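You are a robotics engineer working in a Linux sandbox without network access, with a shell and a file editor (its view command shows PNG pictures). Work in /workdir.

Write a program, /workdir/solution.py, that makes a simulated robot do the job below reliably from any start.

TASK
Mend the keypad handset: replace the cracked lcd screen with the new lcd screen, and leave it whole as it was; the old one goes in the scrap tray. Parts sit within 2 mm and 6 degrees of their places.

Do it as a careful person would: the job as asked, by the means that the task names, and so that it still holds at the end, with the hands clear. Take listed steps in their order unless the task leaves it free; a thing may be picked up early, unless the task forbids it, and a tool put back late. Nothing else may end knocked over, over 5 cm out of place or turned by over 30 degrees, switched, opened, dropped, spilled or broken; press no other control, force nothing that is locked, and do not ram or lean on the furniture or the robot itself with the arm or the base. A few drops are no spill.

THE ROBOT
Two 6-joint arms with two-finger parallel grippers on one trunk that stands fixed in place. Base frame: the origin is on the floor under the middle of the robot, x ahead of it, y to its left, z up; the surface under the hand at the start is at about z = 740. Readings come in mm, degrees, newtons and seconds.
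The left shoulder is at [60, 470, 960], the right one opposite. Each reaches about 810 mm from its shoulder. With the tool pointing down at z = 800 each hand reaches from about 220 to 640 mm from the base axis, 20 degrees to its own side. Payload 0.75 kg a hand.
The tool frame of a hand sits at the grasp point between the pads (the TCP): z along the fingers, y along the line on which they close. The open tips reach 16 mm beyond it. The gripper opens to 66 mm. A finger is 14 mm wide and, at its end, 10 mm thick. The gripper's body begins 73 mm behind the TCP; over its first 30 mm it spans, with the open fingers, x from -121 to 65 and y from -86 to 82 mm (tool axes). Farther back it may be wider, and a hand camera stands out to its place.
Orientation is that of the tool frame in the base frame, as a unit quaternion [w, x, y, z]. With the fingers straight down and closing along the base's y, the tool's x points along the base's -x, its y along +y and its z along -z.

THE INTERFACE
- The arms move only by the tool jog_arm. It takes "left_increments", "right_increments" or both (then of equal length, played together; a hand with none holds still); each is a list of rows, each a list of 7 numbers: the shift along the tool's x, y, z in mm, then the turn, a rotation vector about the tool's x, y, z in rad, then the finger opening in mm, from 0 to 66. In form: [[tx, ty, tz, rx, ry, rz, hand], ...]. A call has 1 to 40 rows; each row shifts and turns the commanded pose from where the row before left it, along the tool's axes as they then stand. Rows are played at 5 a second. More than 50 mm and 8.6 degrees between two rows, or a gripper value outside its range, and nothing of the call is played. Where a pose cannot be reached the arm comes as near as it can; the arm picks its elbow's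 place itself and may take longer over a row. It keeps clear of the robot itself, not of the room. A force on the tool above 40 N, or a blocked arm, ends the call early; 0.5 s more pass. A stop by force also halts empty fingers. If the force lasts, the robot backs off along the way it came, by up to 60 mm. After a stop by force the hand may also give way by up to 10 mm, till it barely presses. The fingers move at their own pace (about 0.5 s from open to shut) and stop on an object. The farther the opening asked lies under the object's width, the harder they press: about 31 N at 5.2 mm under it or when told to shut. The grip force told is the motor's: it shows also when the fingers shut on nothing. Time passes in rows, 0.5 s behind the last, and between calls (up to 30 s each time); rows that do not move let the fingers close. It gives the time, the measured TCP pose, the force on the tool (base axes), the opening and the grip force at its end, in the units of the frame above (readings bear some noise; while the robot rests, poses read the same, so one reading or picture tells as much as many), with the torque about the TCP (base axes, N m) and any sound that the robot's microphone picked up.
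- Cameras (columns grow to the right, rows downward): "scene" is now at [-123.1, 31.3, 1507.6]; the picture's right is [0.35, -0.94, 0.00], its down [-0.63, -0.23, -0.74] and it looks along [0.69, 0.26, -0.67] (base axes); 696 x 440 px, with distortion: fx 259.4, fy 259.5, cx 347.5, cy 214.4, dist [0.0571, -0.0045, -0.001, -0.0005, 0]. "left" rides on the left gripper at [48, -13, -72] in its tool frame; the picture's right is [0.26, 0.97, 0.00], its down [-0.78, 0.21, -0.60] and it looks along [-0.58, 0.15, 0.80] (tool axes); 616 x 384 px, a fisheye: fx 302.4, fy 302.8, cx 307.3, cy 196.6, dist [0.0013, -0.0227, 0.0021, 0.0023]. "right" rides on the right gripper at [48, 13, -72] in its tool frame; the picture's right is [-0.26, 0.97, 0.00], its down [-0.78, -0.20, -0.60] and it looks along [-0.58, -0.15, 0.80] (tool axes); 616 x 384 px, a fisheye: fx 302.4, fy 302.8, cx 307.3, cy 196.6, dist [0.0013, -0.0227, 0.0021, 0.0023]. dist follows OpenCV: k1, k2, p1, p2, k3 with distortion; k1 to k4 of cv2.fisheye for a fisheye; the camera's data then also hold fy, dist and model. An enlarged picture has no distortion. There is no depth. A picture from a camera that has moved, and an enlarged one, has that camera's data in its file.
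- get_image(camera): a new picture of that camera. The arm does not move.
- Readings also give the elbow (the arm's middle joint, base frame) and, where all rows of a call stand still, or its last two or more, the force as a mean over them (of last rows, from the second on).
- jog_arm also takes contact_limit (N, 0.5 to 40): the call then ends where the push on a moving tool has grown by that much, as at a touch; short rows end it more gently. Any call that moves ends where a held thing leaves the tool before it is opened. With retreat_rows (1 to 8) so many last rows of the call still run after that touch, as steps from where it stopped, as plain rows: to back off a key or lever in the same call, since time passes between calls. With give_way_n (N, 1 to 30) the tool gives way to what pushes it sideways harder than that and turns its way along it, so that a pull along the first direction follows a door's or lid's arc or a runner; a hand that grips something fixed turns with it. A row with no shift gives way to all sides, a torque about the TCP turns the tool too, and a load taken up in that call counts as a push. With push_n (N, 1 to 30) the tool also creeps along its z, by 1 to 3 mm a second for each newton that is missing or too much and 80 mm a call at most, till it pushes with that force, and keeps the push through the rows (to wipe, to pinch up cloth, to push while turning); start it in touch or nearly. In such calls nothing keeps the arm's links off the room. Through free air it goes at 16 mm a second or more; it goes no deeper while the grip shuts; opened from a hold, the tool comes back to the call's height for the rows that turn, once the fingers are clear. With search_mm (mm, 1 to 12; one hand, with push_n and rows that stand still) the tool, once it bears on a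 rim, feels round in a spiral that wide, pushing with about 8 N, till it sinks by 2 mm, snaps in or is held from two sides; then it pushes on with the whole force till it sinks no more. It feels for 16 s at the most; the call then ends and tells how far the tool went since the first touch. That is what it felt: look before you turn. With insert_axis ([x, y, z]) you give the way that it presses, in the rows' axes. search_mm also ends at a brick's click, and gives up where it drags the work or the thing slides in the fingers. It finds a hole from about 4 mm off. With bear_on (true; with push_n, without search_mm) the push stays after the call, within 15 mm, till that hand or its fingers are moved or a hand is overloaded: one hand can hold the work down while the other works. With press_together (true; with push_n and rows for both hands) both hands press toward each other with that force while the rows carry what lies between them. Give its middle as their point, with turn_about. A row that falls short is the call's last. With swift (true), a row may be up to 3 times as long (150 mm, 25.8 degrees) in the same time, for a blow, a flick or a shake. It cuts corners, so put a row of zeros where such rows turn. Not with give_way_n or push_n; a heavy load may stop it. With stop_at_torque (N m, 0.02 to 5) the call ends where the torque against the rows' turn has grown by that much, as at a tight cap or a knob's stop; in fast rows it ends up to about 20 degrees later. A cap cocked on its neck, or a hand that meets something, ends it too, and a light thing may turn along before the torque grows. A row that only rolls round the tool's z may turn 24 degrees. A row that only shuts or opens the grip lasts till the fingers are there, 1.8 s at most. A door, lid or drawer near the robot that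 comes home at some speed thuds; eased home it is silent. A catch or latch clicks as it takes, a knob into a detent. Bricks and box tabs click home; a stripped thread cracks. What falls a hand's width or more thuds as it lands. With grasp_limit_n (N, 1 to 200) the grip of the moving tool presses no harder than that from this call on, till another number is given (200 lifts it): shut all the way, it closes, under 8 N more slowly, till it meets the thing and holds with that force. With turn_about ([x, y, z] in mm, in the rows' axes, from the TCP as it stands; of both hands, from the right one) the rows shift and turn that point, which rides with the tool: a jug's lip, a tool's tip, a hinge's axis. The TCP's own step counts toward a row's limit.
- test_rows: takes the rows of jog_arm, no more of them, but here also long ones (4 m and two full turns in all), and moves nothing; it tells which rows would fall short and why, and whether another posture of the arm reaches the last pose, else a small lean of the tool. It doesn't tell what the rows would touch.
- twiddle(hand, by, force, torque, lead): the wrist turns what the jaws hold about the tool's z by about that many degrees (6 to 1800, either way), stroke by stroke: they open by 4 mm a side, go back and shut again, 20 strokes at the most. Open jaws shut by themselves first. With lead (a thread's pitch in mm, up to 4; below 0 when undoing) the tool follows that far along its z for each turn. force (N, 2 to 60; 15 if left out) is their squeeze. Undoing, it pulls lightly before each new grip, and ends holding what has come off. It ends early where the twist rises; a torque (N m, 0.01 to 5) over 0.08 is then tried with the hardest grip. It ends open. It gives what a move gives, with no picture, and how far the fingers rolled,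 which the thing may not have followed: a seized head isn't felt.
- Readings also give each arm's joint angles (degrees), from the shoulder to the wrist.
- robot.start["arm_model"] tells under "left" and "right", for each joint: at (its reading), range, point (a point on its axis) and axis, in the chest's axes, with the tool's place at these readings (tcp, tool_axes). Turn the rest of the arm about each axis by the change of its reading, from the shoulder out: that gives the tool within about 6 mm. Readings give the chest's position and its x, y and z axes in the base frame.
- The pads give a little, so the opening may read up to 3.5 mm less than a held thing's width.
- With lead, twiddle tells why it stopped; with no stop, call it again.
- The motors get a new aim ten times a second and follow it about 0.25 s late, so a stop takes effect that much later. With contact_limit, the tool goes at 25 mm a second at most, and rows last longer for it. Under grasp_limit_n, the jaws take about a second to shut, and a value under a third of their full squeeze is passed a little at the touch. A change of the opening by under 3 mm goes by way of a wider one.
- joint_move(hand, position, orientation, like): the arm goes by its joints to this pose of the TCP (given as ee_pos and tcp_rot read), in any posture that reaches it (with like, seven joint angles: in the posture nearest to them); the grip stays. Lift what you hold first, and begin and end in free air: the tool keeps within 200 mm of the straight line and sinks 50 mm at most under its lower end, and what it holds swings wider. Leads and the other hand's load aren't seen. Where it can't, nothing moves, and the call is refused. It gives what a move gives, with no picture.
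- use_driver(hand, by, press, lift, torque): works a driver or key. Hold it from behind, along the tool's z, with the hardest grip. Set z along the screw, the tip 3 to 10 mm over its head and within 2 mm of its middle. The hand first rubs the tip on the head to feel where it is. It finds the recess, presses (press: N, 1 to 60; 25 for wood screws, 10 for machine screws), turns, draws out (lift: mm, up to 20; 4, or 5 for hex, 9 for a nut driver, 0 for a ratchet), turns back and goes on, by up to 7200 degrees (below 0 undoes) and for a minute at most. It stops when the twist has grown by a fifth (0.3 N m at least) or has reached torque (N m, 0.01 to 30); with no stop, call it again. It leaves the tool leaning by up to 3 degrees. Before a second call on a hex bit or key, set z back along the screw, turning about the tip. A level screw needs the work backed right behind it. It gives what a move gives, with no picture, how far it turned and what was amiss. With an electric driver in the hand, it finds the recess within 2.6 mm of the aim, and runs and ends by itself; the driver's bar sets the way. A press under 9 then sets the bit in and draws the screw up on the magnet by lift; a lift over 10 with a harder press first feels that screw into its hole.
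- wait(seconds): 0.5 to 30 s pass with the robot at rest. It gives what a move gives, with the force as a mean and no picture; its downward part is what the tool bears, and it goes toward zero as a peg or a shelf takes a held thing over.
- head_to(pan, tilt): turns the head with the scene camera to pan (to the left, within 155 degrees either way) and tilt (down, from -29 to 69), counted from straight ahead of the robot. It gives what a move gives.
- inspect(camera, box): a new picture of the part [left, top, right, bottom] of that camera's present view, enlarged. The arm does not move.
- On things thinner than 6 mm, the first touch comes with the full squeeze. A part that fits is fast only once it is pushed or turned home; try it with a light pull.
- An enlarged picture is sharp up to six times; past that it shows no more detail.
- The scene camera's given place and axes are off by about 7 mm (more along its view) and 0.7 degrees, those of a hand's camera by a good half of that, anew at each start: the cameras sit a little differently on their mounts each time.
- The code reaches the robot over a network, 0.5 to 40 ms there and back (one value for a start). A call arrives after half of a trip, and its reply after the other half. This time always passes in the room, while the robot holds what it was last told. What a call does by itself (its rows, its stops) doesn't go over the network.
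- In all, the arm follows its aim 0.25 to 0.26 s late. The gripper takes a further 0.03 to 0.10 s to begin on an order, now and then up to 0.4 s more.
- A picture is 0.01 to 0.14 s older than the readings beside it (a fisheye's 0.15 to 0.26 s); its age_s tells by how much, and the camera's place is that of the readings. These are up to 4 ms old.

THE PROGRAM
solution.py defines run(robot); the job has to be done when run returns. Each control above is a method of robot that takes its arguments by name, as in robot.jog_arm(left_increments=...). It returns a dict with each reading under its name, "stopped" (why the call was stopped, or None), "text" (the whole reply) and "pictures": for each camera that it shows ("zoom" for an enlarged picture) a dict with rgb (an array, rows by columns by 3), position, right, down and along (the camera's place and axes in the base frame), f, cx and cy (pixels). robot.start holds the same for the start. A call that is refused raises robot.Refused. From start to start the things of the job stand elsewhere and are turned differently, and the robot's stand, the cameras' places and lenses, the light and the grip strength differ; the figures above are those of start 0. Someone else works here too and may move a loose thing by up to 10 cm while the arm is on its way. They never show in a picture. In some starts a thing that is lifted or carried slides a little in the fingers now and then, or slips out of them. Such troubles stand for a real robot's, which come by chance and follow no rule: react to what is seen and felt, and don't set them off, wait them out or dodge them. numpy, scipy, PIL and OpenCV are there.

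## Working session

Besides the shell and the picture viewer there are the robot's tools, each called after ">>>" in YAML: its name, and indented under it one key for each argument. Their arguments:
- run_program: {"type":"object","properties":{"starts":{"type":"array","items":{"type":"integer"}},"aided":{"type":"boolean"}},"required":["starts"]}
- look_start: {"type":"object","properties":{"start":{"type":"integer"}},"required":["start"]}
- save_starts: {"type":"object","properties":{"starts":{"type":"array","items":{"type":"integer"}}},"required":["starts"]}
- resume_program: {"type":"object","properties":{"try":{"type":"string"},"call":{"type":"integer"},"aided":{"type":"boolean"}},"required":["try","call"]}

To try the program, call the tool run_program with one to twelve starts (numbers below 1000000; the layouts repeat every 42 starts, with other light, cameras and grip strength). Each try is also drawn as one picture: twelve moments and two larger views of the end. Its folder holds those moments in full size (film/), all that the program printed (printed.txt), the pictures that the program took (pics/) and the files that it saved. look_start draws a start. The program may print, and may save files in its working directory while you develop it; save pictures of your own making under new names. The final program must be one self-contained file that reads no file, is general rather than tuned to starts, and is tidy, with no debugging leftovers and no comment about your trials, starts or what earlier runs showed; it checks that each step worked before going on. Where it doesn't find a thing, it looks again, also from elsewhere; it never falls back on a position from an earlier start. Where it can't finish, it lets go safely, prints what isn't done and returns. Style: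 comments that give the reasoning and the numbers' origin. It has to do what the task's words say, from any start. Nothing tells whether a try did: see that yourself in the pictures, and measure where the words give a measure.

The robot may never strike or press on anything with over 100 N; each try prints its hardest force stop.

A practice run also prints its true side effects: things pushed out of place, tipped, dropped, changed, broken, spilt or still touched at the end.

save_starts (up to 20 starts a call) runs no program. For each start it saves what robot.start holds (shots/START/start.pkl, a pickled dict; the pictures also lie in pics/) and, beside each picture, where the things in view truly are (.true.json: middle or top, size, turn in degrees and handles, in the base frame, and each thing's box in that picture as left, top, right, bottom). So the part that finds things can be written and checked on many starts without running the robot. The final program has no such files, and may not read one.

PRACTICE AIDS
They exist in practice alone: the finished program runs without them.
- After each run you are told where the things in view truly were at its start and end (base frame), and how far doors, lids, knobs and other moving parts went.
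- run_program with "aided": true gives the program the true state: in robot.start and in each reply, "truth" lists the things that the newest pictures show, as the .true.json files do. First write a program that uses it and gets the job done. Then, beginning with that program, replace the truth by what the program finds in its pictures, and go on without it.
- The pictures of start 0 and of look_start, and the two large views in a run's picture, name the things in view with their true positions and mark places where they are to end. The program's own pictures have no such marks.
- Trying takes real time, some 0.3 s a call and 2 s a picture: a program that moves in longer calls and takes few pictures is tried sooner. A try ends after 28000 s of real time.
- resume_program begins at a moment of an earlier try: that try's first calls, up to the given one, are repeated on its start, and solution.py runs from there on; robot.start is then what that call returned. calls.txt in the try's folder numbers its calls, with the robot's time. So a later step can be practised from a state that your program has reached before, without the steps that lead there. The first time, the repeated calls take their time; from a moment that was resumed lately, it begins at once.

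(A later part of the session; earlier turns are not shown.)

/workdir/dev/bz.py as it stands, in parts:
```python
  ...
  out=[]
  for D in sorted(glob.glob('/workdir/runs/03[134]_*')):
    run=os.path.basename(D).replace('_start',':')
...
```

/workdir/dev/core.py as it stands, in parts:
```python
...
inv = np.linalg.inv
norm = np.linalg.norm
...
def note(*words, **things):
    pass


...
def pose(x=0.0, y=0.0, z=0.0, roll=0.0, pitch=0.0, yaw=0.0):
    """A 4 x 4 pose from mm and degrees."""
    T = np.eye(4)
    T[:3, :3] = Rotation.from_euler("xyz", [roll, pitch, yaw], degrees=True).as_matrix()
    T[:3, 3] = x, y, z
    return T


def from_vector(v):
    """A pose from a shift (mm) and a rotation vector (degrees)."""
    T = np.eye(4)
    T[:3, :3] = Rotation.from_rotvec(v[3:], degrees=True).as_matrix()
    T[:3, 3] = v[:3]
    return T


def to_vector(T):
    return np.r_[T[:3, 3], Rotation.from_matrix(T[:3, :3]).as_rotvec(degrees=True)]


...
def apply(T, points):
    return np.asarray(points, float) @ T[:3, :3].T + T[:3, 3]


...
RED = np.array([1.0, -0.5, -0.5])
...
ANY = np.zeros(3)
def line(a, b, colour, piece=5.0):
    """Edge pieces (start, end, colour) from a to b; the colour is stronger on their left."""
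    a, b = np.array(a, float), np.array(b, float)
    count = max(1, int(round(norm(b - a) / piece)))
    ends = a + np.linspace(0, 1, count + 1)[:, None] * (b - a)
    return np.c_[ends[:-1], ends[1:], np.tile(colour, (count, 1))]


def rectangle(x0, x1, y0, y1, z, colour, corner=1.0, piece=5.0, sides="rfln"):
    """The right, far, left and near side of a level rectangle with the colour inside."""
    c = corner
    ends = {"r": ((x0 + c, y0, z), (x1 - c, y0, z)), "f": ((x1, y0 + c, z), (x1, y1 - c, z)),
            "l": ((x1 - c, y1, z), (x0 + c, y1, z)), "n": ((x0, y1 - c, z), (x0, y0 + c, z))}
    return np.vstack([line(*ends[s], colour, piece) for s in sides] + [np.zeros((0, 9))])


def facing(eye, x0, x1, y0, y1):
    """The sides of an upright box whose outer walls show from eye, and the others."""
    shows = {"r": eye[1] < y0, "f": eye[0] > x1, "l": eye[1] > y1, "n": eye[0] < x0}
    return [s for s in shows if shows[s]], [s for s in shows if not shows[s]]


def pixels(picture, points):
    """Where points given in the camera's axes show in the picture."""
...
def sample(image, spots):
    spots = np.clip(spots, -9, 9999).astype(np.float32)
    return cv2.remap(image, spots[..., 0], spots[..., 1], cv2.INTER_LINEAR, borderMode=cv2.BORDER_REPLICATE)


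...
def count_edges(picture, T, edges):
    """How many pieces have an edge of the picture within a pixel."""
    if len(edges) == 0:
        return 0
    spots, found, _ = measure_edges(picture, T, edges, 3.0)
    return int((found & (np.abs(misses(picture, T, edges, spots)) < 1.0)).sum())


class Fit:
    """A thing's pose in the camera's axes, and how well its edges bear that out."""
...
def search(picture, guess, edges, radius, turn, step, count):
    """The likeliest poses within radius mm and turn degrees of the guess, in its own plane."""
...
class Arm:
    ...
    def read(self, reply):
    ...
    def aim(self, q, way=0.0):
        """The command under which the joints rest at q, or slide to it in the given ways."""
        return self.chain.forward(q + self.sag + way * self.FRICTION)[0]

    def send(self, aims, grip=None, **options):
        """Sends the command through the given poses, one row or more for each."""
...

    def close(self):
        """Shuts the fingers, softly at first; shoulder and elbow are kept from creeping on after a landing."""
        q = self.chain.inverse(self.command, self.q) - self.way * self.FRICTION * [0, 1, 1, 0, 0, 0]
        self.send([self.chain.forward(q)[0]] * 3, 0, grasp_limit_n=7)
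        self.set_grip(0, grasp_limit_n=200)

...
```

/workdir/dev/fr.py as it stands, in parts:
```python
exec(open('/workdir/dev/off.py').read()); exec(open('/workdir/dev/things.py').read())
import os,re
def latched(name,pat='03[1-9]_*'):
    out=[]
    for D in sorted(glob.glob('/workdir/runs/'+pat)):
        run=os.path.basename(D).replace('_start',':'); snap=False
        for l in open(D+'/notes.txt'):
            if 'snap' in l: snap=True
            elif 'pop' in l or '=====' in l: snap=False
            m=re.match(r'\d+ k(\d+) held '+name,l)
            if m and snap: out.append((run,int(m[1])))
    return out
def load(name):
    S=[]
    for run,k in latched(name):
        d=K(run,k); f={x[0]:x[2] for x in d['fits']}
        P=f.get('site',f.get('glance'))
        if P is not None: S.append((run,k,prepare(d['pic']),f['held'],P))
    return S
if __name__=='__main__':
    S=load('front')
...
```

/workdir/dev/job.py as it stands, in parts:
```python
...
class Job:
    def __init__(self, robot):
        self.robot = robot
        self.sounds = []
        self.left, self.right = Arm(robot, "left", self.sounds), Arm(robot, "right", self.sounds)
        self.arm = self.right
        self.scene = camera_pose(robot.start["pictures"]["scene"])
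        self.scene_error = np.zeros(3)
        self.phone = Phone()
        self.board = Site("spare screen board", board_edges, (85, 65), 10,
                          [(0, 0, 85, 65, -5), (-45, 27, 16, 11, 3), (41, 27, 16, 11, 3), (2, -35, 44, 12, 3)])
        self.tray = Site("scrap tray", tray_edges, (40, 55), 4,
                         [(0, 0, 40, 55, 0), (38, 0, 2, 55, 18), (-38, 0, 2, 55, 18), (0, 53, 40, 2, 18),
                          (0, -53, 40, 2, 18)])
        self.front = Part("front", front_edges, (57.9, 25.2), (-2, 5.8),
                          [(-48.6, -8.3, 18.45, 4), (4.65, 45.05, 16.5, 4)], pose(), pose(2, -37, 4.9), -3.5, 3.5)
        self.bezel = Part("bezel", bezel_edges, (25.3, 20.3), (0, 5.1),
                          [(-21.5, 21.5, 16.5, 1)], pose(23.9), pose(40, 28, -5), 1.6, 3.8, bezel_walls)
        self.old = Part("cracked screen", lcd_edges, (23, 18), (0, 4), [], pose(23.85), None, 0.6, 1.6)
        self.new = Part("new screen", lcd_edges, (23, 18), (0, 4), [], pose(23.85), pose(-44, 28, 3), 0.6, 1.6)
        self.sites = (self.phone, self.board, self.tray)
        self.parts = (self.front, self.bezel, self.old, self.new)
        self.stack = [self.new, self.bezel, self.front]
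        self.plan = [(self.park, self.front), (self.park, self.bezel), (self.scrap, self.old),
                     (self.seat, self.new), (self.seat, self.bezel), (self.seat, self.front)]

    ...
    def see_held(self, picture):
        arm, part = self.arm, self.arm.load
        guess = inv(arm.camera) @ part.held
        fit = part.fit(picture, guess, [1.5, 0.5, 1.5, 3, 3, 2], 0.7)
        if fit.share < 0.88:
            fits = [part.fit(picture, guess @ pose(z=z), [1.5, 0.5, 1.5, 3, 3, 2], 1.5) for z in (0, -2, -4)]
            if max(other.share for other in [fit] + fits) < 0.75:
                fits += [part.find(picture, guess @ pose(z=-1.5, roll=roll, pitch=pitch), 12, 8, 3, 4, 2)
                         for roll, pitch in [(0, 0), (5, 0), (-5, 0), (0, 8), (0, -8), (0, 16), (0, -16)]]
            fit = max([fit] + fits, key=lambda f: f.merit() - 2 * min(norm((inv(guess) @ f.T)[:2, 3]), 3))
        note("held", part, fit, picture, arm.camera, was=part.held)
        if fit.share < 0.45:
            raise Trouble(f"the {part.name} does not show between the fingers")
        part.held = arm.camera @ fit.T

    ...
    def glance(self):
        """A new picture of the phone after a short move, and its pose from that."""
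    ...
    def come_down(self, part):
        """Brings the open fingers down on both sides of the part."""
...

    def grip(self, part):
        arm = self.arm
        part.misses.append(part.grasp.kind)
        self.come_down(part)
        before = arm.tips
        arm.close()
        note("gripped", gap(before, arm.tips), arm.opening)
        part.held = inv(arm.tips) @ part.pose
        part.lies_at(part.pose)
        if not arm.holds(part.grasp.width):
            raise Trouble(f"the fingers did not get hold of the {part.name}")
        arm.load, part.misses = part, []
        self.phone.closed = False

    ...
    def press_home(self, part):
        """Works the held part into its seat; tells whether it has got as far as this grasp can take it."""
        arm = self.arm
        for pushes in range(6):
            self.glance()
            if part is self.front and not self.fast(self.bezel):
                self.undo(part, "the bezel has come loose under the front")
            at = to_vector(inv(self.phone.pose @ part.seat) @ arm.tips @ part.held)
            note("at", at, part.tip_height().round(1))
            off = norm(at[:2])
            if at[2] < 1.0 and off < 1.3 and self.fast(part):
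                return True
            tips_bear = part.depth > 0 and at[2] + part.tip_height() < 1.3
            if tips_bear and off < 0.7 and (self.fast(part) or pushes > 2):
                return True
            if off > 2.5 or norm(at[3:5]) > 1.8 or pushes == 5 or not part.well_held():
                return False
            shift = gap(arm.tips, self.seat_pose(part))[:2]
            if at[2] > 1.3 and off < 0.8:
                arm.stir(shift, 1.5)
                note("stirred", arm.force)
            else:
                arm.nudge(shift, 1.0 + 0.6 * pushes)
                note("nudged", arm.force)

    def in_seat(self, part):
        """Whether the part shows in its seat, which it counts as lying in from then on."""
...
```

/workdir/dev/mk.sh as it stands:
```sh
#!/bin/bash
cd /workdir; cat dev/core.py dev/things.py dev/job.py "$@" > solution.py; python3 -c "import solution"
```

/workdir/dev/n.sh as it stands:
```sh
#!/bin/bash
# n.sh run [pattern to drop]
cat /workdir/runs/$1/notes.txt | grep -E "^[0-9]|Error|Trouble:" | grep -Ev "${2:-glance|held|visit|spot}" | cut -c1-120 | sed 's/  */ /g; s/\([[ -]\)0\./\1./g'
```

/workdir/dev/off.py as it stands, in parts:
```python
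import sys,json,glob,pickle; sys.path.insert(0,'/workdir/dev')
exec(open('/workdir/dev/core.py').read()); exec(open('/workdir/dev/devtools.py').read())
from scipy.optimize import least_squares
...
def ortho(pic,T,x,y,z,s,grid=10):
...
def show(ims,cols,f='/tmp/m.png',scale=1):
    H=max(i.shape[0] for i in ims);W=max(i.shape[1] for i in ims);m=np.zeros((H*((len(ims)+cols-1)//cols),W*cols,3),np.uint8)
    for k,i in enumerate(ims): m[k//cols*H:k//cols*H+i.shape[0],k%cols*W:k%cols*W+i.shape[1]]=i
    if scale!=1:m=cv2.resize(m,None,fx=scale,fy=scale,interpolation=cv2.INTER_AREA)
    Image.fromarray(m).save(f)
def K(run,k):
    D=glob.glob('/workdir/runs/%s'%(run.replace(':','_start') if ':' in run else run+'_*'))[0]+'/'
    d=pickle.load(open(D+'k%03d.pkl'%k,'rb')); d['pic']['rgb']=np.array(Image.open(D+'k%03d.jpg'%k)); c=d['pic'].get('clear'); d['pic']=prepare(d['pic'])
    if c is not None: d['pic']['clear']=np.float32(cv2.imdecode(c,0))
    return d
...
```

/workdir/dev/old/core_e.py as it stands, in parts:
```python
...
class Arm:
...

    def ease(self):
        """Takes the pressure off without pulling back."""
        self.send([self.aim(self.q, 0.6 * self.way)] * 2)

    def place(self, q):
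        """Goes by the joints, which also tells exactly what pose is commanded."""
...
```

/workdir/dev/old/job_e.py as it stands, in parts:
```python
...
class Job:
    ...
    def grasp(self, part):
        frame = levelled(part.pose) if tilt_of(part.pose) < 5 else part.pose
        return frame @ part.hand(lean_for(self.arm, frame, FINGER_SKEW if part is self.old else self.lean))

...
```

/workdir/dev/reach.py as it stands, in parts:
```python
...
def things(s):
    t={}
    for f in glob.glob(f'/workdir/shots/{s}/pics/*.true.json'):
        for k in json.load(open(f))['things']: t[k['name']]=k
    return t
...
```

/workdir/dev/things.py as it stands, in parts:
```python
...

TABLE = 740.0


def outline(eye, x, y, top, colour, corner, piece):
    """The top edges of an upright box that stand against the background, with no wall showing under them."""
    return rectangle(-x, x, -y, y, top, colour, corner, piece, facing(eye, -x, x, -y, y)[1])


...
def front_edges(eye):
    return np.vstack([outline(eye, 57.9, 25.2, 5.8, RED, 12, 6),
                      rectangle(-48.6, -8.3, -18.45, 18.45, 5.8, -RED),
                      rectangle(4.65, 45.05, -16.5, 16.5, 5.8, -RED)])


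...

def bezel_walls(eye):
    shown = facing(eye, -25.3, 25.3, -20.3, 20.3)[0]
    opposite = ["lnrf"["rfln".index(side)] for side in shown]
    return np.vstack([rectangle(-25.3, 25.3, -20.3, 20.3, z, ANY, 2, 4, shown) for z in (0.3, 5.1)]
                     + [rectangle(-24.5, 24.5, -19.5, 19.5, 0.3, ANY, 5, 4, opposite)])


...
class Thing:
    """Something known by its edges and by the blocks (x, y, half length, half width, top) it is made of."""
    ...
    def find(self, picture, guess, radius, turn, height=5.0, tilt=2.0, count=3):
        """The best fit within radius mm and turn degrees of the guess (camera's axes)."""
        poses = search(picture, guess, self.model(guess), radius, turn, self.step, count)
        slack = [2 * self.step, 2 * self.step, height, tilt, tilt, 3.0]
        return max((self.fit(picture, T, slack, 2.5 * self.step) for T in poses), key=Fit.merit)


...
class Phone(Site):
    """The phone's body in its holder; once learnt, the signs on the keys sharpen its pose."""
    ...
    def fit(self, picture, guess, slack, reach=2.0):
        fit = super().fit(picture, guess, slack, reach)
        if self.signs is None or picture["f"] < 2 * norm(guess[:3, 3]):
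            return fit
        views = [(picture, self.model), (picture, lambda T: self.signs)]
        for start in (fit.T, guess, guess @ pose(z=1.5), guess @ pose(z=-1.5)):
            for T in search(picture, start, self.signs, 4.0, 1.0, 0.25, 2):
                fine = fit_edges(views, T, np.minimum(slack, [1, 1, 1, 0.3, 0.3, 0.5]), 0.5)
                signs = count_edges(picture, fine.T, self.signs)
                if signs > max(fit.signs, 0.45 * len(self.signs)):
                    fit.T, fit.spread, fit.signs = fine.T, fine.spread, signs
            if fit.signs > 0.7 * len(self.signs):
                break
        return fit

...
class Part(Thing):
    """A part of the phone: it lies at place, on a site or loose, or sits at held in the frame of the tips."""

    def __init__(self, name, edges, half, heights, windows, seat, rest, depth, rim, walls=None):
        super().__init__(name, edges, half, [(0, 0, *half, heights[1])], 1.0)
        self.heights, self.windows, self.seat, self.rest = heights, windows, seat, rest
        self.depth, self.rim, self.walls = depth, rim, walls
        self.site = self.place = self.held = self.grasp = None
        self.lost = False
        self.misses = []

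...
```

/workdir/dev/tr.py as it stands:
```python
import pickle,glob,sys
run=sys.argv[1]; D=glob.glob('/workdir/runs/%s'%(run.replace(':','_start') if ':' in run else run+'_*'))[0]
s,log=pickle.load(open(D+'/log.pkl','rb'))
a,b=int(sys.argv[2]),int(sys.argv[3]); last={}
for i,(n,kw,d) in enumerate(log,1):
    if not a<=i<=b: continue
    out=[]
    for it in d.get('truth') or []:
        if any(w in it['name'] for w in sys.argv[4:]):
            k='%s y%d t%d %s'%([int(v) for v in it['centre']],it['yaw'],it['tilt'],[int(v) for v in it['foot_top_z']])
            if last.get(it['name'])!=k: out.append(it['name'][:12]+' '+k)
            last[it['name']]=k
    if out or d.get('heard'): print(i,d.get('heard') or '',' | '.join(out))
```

View /tmp/m.png

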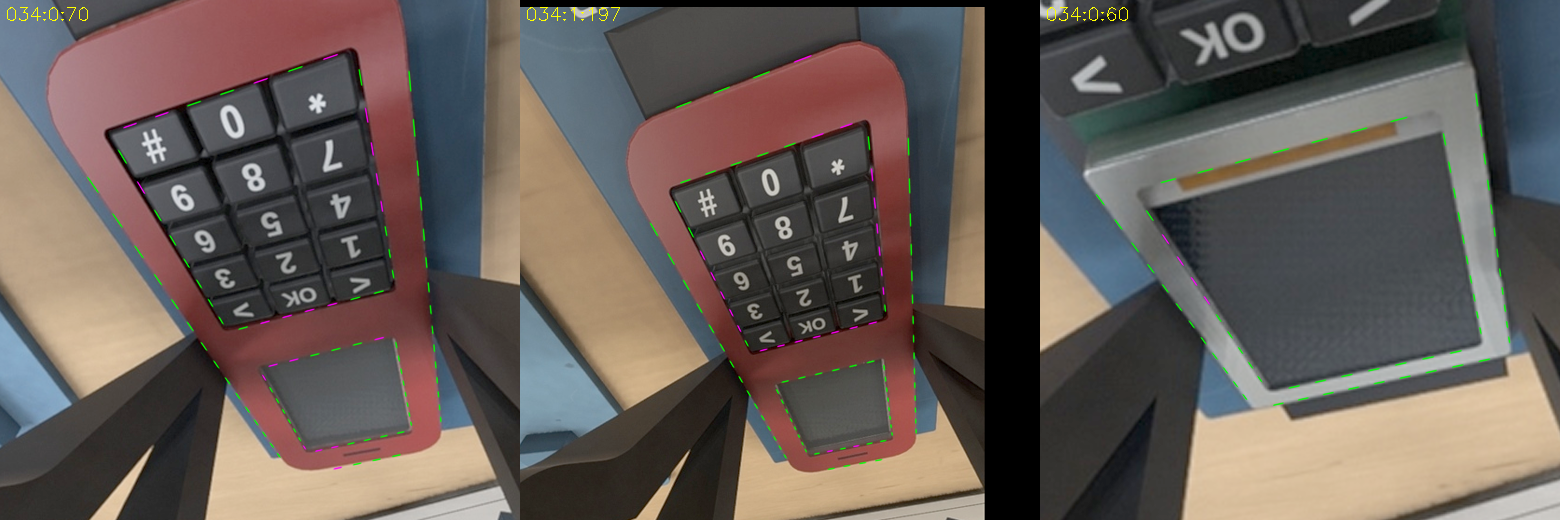

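```bash
cd /workdir; dev/n.sh 034_start2 "xxxx|glance|land|held" | awk '$1>=136 && $1<=166'; python3 dev/tr.py 034:2 136 166 bezel; python3 - <<'E'
import pickle
s,log=pickle.load(open('/workdir/runs/034_start2/log.pkl','rb'))
for i,(n,kw,d) in enumerate(log,1):
    if 138<=i<=148: print(i,n,d.get('time'),d.get('heard'),[ (it['centre'],it['foot_top_z'],it['yaw']) for it in d.get('truth') or [] if 'bezel' in it['name']], len(kw.get('right_increments',[])))
print(log[139][2]['text'][:600]); print(log[138][2]['text'][:600])
E
```

```text
137 down [.21 .28 -.01 -.21 .01 -.09] [-7.50 -10.00 2.20]
138 at [-.13 .11 1.89 -.23 .06 -.03] .9
139 stirred [-1.90 -3.60 1.80]
140 at [.17 .40 .20 -.24 -.00 -.22] .9
143 nudged [-5.10 -6.60 4.70]
144 at [.19 -.30 .34 -.47 -.05 -.09] .9
145 nudged [1.10 .50 5.90]
146 at [.38 .38 .40 -.45 -.02 -.21] .9
150 k40 lying bezel 57/67+17 [23.81 .11 .21 .03 .05 -.25]
150 TROUBLE the bezel is not fast in its seat
150 ===== seat bezel
153 chose right (0, 0) -4.0 True -8
155 k41 site phone holder 68/70+131 [365.15 -53.85 771.03 -.02 .04 -.89]
155 chose right (0, 0) -4.0 True -8
156 k42 lying bezel 57/67+17 [23.81 .09 .21 -.02 .04 -.25]
162 beside [.09 .29 -1.21]
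164 beside [-.52 .12 .14]
165 >> heard: pop
166 gripped [.47 .35 -.10 .24 .05 .12] 39.6
136  screen bezel [390, -50, 779] y-90 t0 [776, 781]
137  screen bezel [389, -50, 774] y-90 t0 [772, 777]
139  screen bezel [389, -50, 773] y-90 t0 [770, 775]
143  screen bezel [389, -50, 773] y-90 t1 [770, 776]
147  screen bezel [389, -50, 773] y-90 t0 [770, 775]
165 pop 
138 inspect None None [([389.0, -50.0, 774.0], [772.0, 777.0], -90.0)] 0
139 jog_arm 279.7 None [([389.0, -50.0, 773.0], [770.0, 775.0], -90.0)] 18
140 inspect None None [([389.0, -50.0, 773.0], [770.0, 775.0], -90.0)] 0
141 jog_arm 281.0 None [([389.0, -50.0, 773.0], [770.0, 775.0], -90.0)] 2
142 jog_arm 282.0 None [([389.0, -50.0, 773.0], [770.0, 775.0], -90.0)] 2
143 jog_arm 282.9 None [([389.0, -50.0, 773.0], [770.0, 776.0], -90.0)] 2
144 inspect None None [([389.0, -50.0, 773.0], [770.0, 776.0], -90.0)] 0
145 jog_arm 284.2 None [([389.0, -50.0, 773.0], [770.0, 776.0], -90.0)] 2
146 inspect None None [([389.0, -50.0, 773.0], [770.0, 776.0], -90.0)] 0
147 jog_arm 286.4 None [([389.0, -50.0, 773.0], [770.0, 775.0], -90.0)] 3
148 jog_arm 289.1 None [([389.0, -50.0, 773.0], [770.0, 775.0], -90.0)] 10
1.15 times; it has an f, cx and cy of its own
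time: 279.7
left_ee_pos: [302.7, 330.6, 998.7]
left_tcp_rot: [0.044, 0.0, 0.999, -0.003]
left_force: [0.7, -0.4, -0.1]
left_moment: [0.02, -0.04, 0.01]
left_opening: 66.0
left_gripper_force: 0.0
left_joint angles: [31.5, -16.5, 0.0, 119.4, -2.5, 72.7, 32.1]
left_elbow: [36.5, 486.5, 1265.9]
right_ee_pos: [392.3, -53.5, 787.5]
right_tcp_rot: [0.017, 0.008, 1.0, -0.008]
right_force: [-1.9, -3.6, 1.8]
right_moment: [0.12, -0.04, 0.04]
right_opening: 39.9
right_gripper_force: 31.3
right_joint angles: [52.2, 47.5, 0.0, 68.5, -2.3, 63.6, 54.1]
right_elbow: [216.2, -262.7, 1117.7]
right joints allow 
```

```bash
cd /workdir; for f in core things job; do cp dev/$f.py dev/old/${f}_f.py; done; python3 - <<'E'
import re
def sub(f,a,b):
    s=open(f).read(); assert s.count(a)==1,(f,a,s.count(a)); open(f,'w').write(s.replace(a,b))
T='dev/things.py'; J='dev/job.py'; C='dev/core.py'
sub(T,'''    return np.vstack([outline(eye, 57.9, 25.2, 5.8, RED, 12, 6),
                      rectangle(-48.6, -8.3, -18.45, 18.45, 5.8, -RED),
                      rectangle(4.65, 45.05, -16.5, 16.5, 5.8, -RED)])
''','''    edges = [outline(eye, 57.9, 25.2, 5.8, RED, 12, 6)]
    for x0, x1, y, _ in FRONT_WINDOWS:
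        sides = "rfln" if norm(eye) > 150 else facing(eye, x0, x1, -y, y)[0]
        edges.append(rectangle(x0, x1, -y, y, 5.8, -RED, 1, 4, sides))
    return np.vstack(edges)


def front_signs(picture, T):
    windows = [rectangle(x0, x1, -y, y, 5.8, -RED, 1, 10) for x0, x1, y, _ in FRONT_WINDOWS]
    return count_edges(picture, T, np.vstack(windows))
''')
sub(T,'TABLE = 740.0\n','TABLE = 740.0\nFRONT_WINDOWS = [(-48.6, -8.3, 18.45, 4), (4.65, 45.05, 16.5, 4)]\n')
sub(T,'''def bezel_walls(eye):
    shown = facing(eye, -25.3, 25.3, -20.3, 20.3)[0]
    opposite = ["lnrf"["rfln".index(side)] for side in shown]
    return np.vstack([rectangle(-25.3, 25.3, -20.3, 20.3, z, ANY, 2, 4, shown) for z in (0.3, 5.1)]
                     + [rectangle(-24.5, 24.5, -19.5, 19.5, 0.3, ANY, 5, 4, opposite)])
''','''def bezel_signs(picture, T):
    shown = facing(inv(T)[:3, 3], -25.3, 25.3, -20.3, 20.3)[0]
    opposite = ["lnrf"["rfln".index(side)] for side in shown]
    walls = np.vstack([rectangle(-25.3, 25.3, -20.3, 20.3, z, ANY, 2, 4, shown) for z in (0.3, 5.1)]
                      + [rectangle(-24.5, 24.5, -19.5, 19.5, 0.3, ANY, 5, 4, opposite)])
    ring = rectangle(-23.4, 23.4, -18.4, 18.4, 5.1, ANY, 0, 0.5)[:330, :3]
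    spots = pixels(picture, apply(T, ring * [[[0.957, 0.946, 1]], [[1.043, 1.054, 1]]]))
    colours = np.log(sample(picture["colours"], spots).reshape(2, -1, 3, 3).mean(axis=2) + 12)
    clear = sample(picture["clear"], spots)[:, 1::3] > 0.5
    along = (np.abs(np.diff(colours, axis=1)).mean(axis=2) > 0.15) & clear[:, 1:] & clear[:, :-1]
    across = (np.abs(colours[0] - colours[1]).mean(axis=1) > 0.2) & clear.all(axis=0)
    return count_edges(picture, T, walls) - int(along.sum() + across.sum() / 2)
''')
sub(T,'''seat, rest, depth, rim, walls=None):''','''seat, rest, depth, rim, signs=None, twins=()):''')
sub(T,'''self.depth, self.rim, self.walls = depth, rim, walls''','''self.depth, self.rim, self.signs, self.twins = depth, rim, signs, twins''')
sub(T,'''        fit = super().fit(picture, guess, slack, reach)
        if self.walls:
            fit.signs = count_edges(picture, fit.T, self.walls(inv(fit.T)[:3, 3]))
        return fit

    def lies_at''','''        fits = [super().fit(picture, guess, slack, reach)]
        if fits[0].share > 0.5:
            for x in self.twins:
                fits.append(super().fit(picture, fits[0].T @ pose(x), slack, 1.5))
        for fit in fits:
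            fit.signs = self.signs(picture, fit.T) if self.signs else 0
        return max(fits, key=Fit.merit)

    def lies_at''')
sub(J,'''                          [(-48.6, -8.3, 18.45, 4), (4.65, 45.05, 16.5, 4)], pose(), pose(2, -37, 4.9), -3.5, 3.5)''','''                          FRONT_WINDOWS, pose(), pose(2, -37, 4.9), -3.5, 3.5, front_signs)''')
sub(J,'1.6, 3.8, bezel_walls)','1.6, 3.8, bezel_signs, (-3.8, 3.8))')
sub(J,'''            fits = [part.fit(picture, guess @ pose(z=z), [1.5, 0.5, 1.5, 3, 3, 2], 1.5) for z in (0, -2, -4)]
''','''            fits = [part.fit(picture, guess @ pose(z=z, roll=roll), [1.5, 0.5, 1.5, 3, 3, 2], 1.5)
                    for z, roll in product((0, -2, -4), (0, 4, -4))]
''')
sub(J,'''        part.held = inv(arm.tips) @ part.pose
''','''        play = to_vector(inv(part.pose @ part.grasp.hand) @ arm.tips) * [1, 0, 1, 0, 1, 0]
        part.held = inv(part.grasp.hand @ from_vector(play))
''')
sub(J,'''        self.come_down(part)
        before''','''        self.come_down(part)
        if part is self.bezel and self.old.site is self.phone:
            self.learn_seat()
        before''')
sub(J,'''    def grip(self, part):''','''    def learn_seat(self):
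        """The bezel, before it first comes off, shows where it and the screen belong."""
        picture, eye = self.glance(), self.arm.eye
        fit = self.bezel.find(picture, inv(eye) @ self.bezel.pose, 2, 2, 0.3, 0.3)
        off = to_vector(inv(self.bezel.pose) @ eye @ fit.T)
        note("lying", self.bezel, fit, picture, eye, site=self.phone)
        if fit.share > 0.7 and norm(off[:2]) < 1.8 and abs(off[5]) < 1.5:
            for part in (self.bezel, self.old, self.new):
                part.seat = part.seat @ pose(*off[:2], yaw=off[5])
            self.old.place = self.old.seat

    def grip(self, part):''')
sub(J,'''                note("nudged", arm.force)
''','''                note("nudged", arm.force)
            arm.ease()
''')
sub(C,'''    def close(self):''','''    def ease(self):
        """Takes the push off, so that nothing moves, snaps or pops unheard between two calls."""
        self.send([self.aim(self.q, np.array([0, 0.3, 0, 0, 0, 0]))] * 2)

    def close(self):''')
E
cat > /tmp/a.py <<'E'
exec(open('/workdir/dev/fr.py').read().split("if __name__")[0])
print(len(rectangle(-23.4, 23.4, -18.4, 18.4, 5.1, ANY, 0, 0.5)))
ph=Phone()
for run in ['034:0','033:16','033:5','034:14','034:2','034:15','034:13','034:6','034:8']:
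    D='/workdir/runs/'+run.replace(':','_start'); L=open(D+'/notes.txt').read().split('\n')
    i=[j for j,l in enumerate(L) if ' lean ' in l][0]; k=int(re.search(r' k(\d+)',L[i-1])[1]); d=K(run,k); T=d['fits'][-1][2]
    f=ph.fit(d['pic'],T,[6,6,3,.6,.6,3],2.0)
    print(run,L[i].split()[2],to_vector(inv(T)@f.T),f.hits,f.shown,f.spread,[l for l in L if 'lying bezel' in l][-1].split('[')[1])
E
python3 /tmp/a.py
```

```text
336
034:0 15.25 [0.04 0.00 0.14 0.09 -0.06 0.05] 78 94 [0.04 0.03 0.08 0.09 0.08 0.04] 22.88 0.02 0.16 0.17 0.05 -0.24]
033:16 31.25 [0.00 0.04 0.03 -0.05 0.00 0.01] 91 96 [0.05 0.04 0.06 0.09 0.07 0.04] 22.76 0.12 -0.00 -0.11 -0.05 0.45]
033:5 21.25 [-0.02 0.02 -0.00 -0.02 0.01 0.02] 79 94 [0.04 0.03 0.07 0.08 0.07 0.04] 22.79 0.06 0.00 -0.01 0.08 -0.07]
034:14 17.25 [0.01 0.00 0.03 0.00 0.00 -0.01] 87 97 [0.04 0.03 0.06 0.09 0.06 0.04] 23.80 0.03 -0.17 0.21 0.03 0.05]
034:2 4.25 [0.02 0.01 0.08 0.01 0.04 -0.01] 84 99 [0.03 0.03 0.07 0.09 0.06 0.04] 23.80 0.07 0.17 -0.02 0.05 0.30]
034:15 4.25 [0.01 0.02 0.04 -0.02 0.02 0.00] 82 96 [0.02 0.03 0.07 0.09 0.06 0.04] 23.76 0.09 0.23 0.05 0.16 0.44]
034:13 6.25 [-0.02 0.00 0.04 0.02 -0.02 0.01] 80 97 [0.03 0.03 0.07 0.09 0.06 0.04] 23.63 0.08 0.08 0.02 0.17 0.23]
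034:6 9.25 [-0.00 -0.00 0.07 0.04 -0.01 0.01] 85 100 [0.03 0.04 0.07 0.09 0.06 0.04] 23.76 0.10 0.18 -0.08 0.19 -0.31]
034:8 15.25 [0.10 0.01 0.01 -0.02 0.01 0.01] 91 97 [0.03 0.03 0.06 0.08 0.07 0.04] 23.70 0.03 -0.13 0.11 0.03 0.29]
```

```bash
cd /workdir; cat > /tmp/a.py <<'E'
exec(open('/workdir/dev/fr.py').read().split("if __name__")[0])
bez=Part("bezel", bezel_edges, (25.3, 20.3), (0, 5.1),[(-21.5, 21.5, 16.5, 1)], pose(23.9), pose(40, 28, -5), 1.6, 3.8, bezel_signs,(-3.8,3.8))
lcd=Part("l", lcd_edges, (23, 18), (0, 4), [], pose(23.85), None, 0.6, 1.6)
for run in ['034:0','033:0','033:16','033:5','034:14','034:2','034:15','034:13','034:6','034:8']:
    D='/workdir/runs/'+run.replace(':','_start'); L=open(D+'/notes.txt').read().split('\n')
    o=''
    for part,key in [(bez,'park bezel'),(lcd,'scrap')]:
        i=[j for j,l in enumerate(L) if key in l][0]; j=[j for j,l in enumerate(L) if 'gripped' in l and j>i][0]
        k=int([re.search(r' k(\d+)',l)[1] for l in L[i:j] if 'glance' in l][-1]); d=K(run,k); P=d['fits'][-1][2]
        f=part.find(d['pic'],P@part.seat,2,2,.3,.3); o+=' %s %d+%d'%(to_vector(inv(P)@f.T)[[0,1,2,5]],f.hits,f.signs)
    s,log=pickle.load(open(D+'/log.pkl','rb')); t={}
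    for n,kw,r in log[:60]:
        for it in r.get('truth') or []: t.setdefault(it['name'],it)
    c=np.array(t['phone front']['centre']); print(run,o,[l for l in L if 'lying bezel' in l][-1].split('[')[1][:16],t['screen bezel']['centre']-c,t['screen bezel']['size'],t['phone front']['size'])
E
python3 /tmp/a.py
```

```text
034:0  [22.98 0.04 0.09 -0.04] 66+5 [26.97 -1.28 0.11 -0.04] 25+0 22.88 0.02 0.16  [24.00 0.00 1.00] [41.0, 51.0, 5.0] [50.0, 115.0, 8.0]
033:0  [22.96 0.07 0.09 -0.03] 67+6 [24.78 -1.29 -0.03 -0.17] 28+0 22.79 0.03 0.26  [24.00 0.00 1.00] [41.0, 51.0, 5.0] [50.0, 115.0, 8.0]
033:16  [22.72 -0.24 -0.30 0.00] 48+11 [26.36 -1.95 -0.09 1.76] 16+0 22.76 0.12 -0.00 [24.00 0.00 1.00] [41.0, 51.0, 5.0] [50.0, 115.0, 8.0]
033:5  [22.85 0.04 -0.11 -0.02] 66+17 [25.32 -1.23 0.05 -0.15] 25+0 22.79 0.06 0.00  [24.00 0.00 1.00] [41.0, 51.0, 5.0] [50.0, 115.0, 8.0]
034:14  [23.74 0.06 -0.22 -0.04] 67+10 [25.18 0.12 -0.18 -0.03] 29+0 23.80 0.03 -0.17 [24.00 0.00 1.00] [41.0, 51.0, 5.0] [50.0, 115.0, 8.0]
034:2  [23.82 0.06 -0.07 -0.03] 66+4 [24.24 -2.01 -0.10 -0.05] 28+0 23.80 0.07 0.17  [24.00 0.00 1.00] [41.0, 51.0, 5.0] [50.0, 115.0, 8.0]
034:15  [23.79 0.11 -0.03 -0.02] 67+9 [20.14 -1.07 -0.05 -0.05] 22+0 23.76 0.09 0.23  [24.00 0.00 1.00] [41.0, 51.0, 5.0] [50.0, 115.0, 8.0]
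034:13  [23.70 0.12 -0.04 -0.00] 67+2 [24.19 -1.19 -0.03 -0.00] 24+0 23.63 0.08 0.08  [24.00 0.00 1.00] [41.0, 51.0, 5.0] [50.0, 115.0, 8.0]
034:6  [23.78 0.07 -0.07 -0.08] 67+4 [20.28 -1.18 -0.13 -0.15] 21+0 23.76 0.10 0.18  [24.00 0.00 1.00] [41.0, 51.0, 5.0] [50.0, 115.0, 8.0]
034:8  [23.67 0.06 -0.18 -0.04] 67+6 [25.43 -1.51 -0.26 1.02] 24+0 23.70 0.03 -0.13 [24.00 0.00 1.00] [41.0, 51.0, 5.0] [50.0, 115.0, 8.0]
```

```bash
cd /workdir; for r in 034_start0 033_start5 034_start14; do grep -B1 " lean " runs/$r/notes.txt | head -1; done; cat > /tmp/a.py <<'E'
exec(open('/workdir/dev/fr.py').read().split("if __name__")[0])
ims=[]
for run in ['034:0','033:5','034:14']:
    D='/workdir/runs/'+run.replace(':','_start'); L=open(D+'/notes.txt').read().split('\n')
    i=[j for j,l in enumerate(L) if ' lean ' in l][0]; k=int(re.search(r' k(\d+)',L[i-1])[1]); d=K(run,k); T=d['fits'][-1][2]
    im=ortho(d['pic'],T,(-64,64),(-30,30),5.8,6,0); im=np.uint8(255*(im/255.)**.7)
    for x in (-57.9,-48.6,-8.3,4.65,45.05,57.9): cv2.line(im,(100,int((64-x)*6)),(180,int((64-x)*6)),(0,255,0),1)
    ims.append(im)
show(ims,3)
E
python3 /tmp/a.py
```

```text
14 k3 site phone holder 113/135+0 [411.98 9.52 771.56 -0.25 0.13 0.44]
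14 k3 site phone holder 108/135+0 [368.03 43.65 768.11 -0.38 -0.03 -3.65]
14 k3 site phone holder 119/138+0 [416.88 -3.95 769.50 0.11 0.02 1.73]
```

View /tmp/m.png

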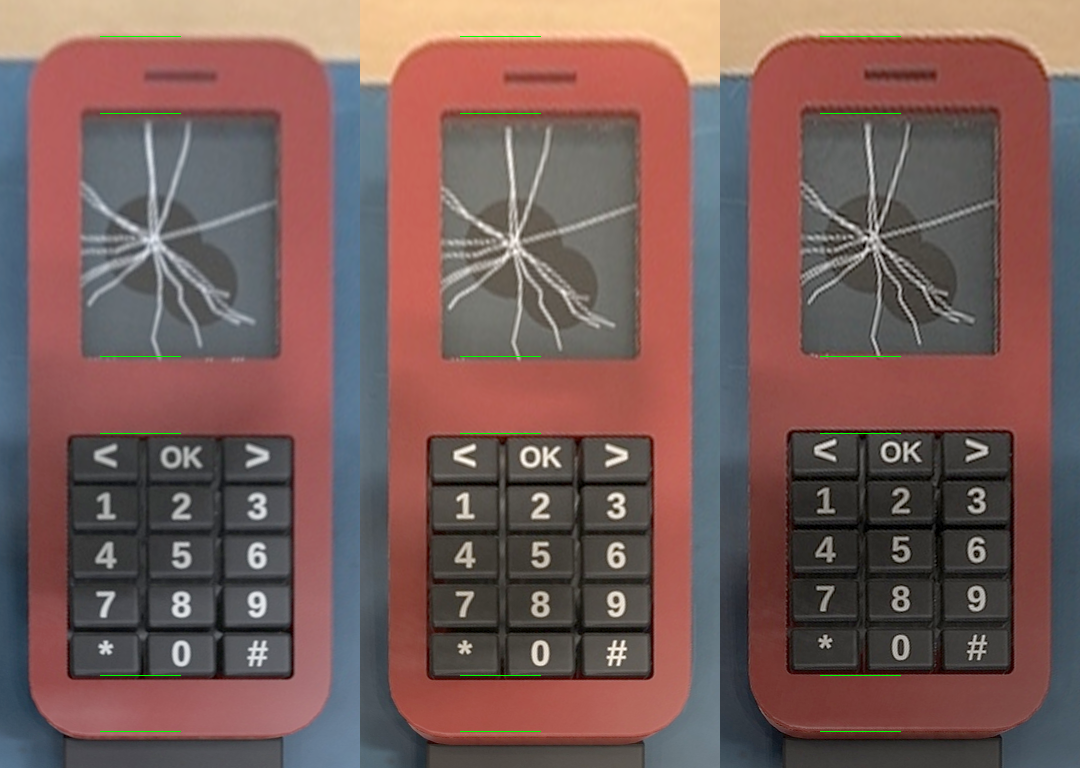

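```bash
cd /workdir; cat > /tmp/a.py <<'E'
exec(open('/workdir/dev/fr.py').read().split("if __name__")[0])
fr=Part("front", front_edges, (57.9, 25.2), (-2, 5.8),FRONT_WINDOWS, pose(), pose(2, -37, 4.9), -3.5, 3.5, front_signs)
ho=Thing('h',holder_edges,(80,42),[],1.0)
for D in sorted(glob.glob('/workdir/runs/03[134]_*')):
    run=os.path.basename(D).replace('_start',':'); L=open(D+'/notes.txt').read().split('\n')
    i=[j for j,l in enumerate(L) if ' lean ' in l][0]; k=int(re.search(r' k(\d+)',L[i-1])[1]); d=K(run,k); T=d['fits'][-1][2]
    f=max((fr.fit(d['pic'],T@pose(x),[2,2,.5,.15,.15,1],1.0) for x in (-1,0,1)),key=Fit.merit)
    h=ho.fit(d['pic'],f.T,[2,2,.01,.01,.01,1],1.5)
    print(run,L[i].split()[2],to_vector(inv(T)@f.T),f.hits,f.shown,f.signs,to_vector(inv(f.T)@h.T)[[0,1,5]],h.hits,h.shown,[l for l in L if 'lying bezel' in l][-1].split('[')[1][:16])
E
python3 /tmp/a.py
```

```text
031:10 4.25 [0.41 0.00 -0.07 -0.01 -0.04 -0.03] 48 55 16 [-0.45 -0.01 0.06] 42 44 23.91 0.07 -0.05
031:11 15.25 [0.11 0.01 0.02 0.01 -0.03 -0.03] 45 51 24 [-0.16 -0.01 0.08] 41 45 23.60 0.07 0.04 
031:12 4.25 [0.02 0.02 0.05 0.01 -0.04 -0.05] 46 55 18 [-0.09 -0.02 0.09] 40 43 23.72 0.18 0.37 
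031:9 8.25 [0.05 -0.01 -0.06 0.01 -0.13 -0.03] 50 51 21 [-0.17 0.01 0.10] 39 46 23.68 0.08 0.10 
033:0 15.25 [-0.86 0.01 0.40 0.01 -0.09 -0.03] 50 51 22 [0.26 0.14 0.03] 30 41 22.79 0.03 0.26 
033:16 31.25 [-0.08 0.05 0.13 -0.02 0.09 0.04] 48 51 24 [-0.68 0.01 -0.11] 41 45 22.76 0.12 -0.00
033:3 7.25 [-0.02 0.01 -0.02 -0.01 -0.07 -0.07] 42 46 23 [0.01 0.01 0.13] 37 42 23.82 0.10 0.18 
033:5 21.25 [-0.86 0.01 0.21 0.01 -0.07 0.01] 50 51 26 [0.25 0.03 -0.02] 38 43 22.79 0.06 0.00 
033:7 14.25 [0.00 0.01 0.08 -0.02 0.04 0.00] 48 51 21 [0.02 0.05 -0.00] 33 42 23.48 0.09 0.16 
033:9 8.25 [0.04 -0.02 -0.07 0.00 -0.09 -0.05] 49 51 23 [-0.17 0.01 0.10] 40 45 23.65 0.07 0.11 
034:0 15.25 [-0.85 -0.01 0.45 0.01 -0.10 -0.01] 51 51 21 [0.28 0.16 0.01] 31 42 22.88 0.02 0.16 
034:1 13.25 [0.02 0.01 0.09 -0.00 0.04 -0.07] 51 51 23 [0.04 0.01 0.08] 38 44 23.61 -0.02 0.15
034:13 6.25 [0.01 0.01 0.05 0.02 -0.06 -0.05] 44 55 19 [-0.09 -0.00 0.10] 36 42 23.63 0.08 0.08 
034:14 17.25 [0.28 -0.02 -0.14 0.01 0.03 -0.06] 44 51 24 [-0.28 -0.00 0.07] 41 46 23.80 0.03 -0.17
034:15 4.25 [0.01 0.01 -0.03 0.00 -0.02 -0.06] 45 55 22 [-0.06 -0.00 0.10] 37 41 23.76 0.09 0.23 
034:2 4.25 [0.02 0.00 -0.04 0.01 -0.01 -0.08] 47 55 25 [-0.09 -0.01 0.11] 40 45 23.80 0.07 0.17 
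034:6 9.25 [0.26 -0.03 -0.14 -0.01 -0.11 -0.07] 48 55 20 [-0.40 0.01 0.14] 38 45 23.76 0.10 0.18 
034:8 15.25 [0.13 0.00 -0.09 -0.01 -0.01 -0.05] 51 51 27 [0.09 0.01 0.09] 40 46 23.70 0.03 -0.13
```

```bash
cd /workdir; python3 - <<'E'
def sub(f,a,b):
    s=open(f).read(); assert s.count(a)==1,(f,a,s.count(a)); open(f,'w').write(s.replace(a,b))
T='dev/things.py'; J='dev/job.py'; C='dev/core.py'
sub(J,'''            for part in (self.bezel, self.old, self.new):
                part.seat = part.seat @ pose(*off[:2], yaw=off[5])
            self.old.place = self.old.seat
''','''            for part in self.parts:
                part.seat = part.seat @ pose(*off[:2])
            self.bezel.place, self.old.place = self.bezel.seat, self.old.seat
''')
sub(J,'''shows where it and the screen belong."""''','''shows best where the parts belong."""''')
sub(J,'''norm(off[:2]) < 1.8 and abs(off[5]) < 1.5:''','''norm(off[:2]) < 1.8:''')
sub(J,'pose(23.9), pose(40, 28, -5)','pose(23.75), pose(40, 28, -5)')
s=open(J).read().replace('pose(23.85)','pose(23.75)'); open(J,'w').write(s)
sub(J,'3.5, front_signs)','3.5, front_signs, (-1, 1))')
sub(T,"fits[0].T @ pose(x), slack, 1.5))","fits[0].T @ pose(x), slack, 0.4 * abs(x)))")
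E
dev/mk.sh dev/hook.py; python3 dev/tr.py 034:1 1 100 tray;  python3 dev/tr.py 034:15 1 100 tray; python3 dev/tr.py 034:6 1 200 tray; dev/n.sh 034_start15 "xxxx|glance|held" | awk '$1>=72 && $1<=91'
```

```text
1  scrap tray [496, 109, 751] y-61 t0 [740, 762]
28 pop 
51 pop 
87  scrap tray [494, 108, 751] y-61 t0 [740, 762]
1  scrap tray [356, 127, 751] y-119 t0 [740, 762]
25 pop 
53 pop 
86  scrap tray [353, 128, 751] y-119 t0 [740, 762]
1  scrap tray [323, 161, 751] y-68 t0 [740, 762]
27 pop 
52 pop 
92  scrap tray [319, 158, 751] y-68 t0 [740, 762]
73 beside [.35 -.71 .56]
75 beside [-.10 -.20 .35]
77 gripped [.70 .89 .19 .06 -.06 -.00] 34.9
82 k21 site scrap tray 25/28+0 [360.64 111.05 734.92 -2.43 2.14 -31.13]
84 land [-.14 -.95 -.26 -.13 .08 -.03]
85 set down [-1.17 -.04 .45 -.02 .00 .05]
90 k22 site scrap tray 27/34+0 [359.26 115.91 735.00 -2.59 1.32 -31.11]
90 k22 lying cracked screen 71/71+0 [-30.90 171.45 -32.77 1.82 4.36 66.68]
90 in tray [-4.36 -6.67 1.17 2.45 2.20 94.38]
90 ===== seat new screen
90 chose right (0, 0) -4.0 True -8
```

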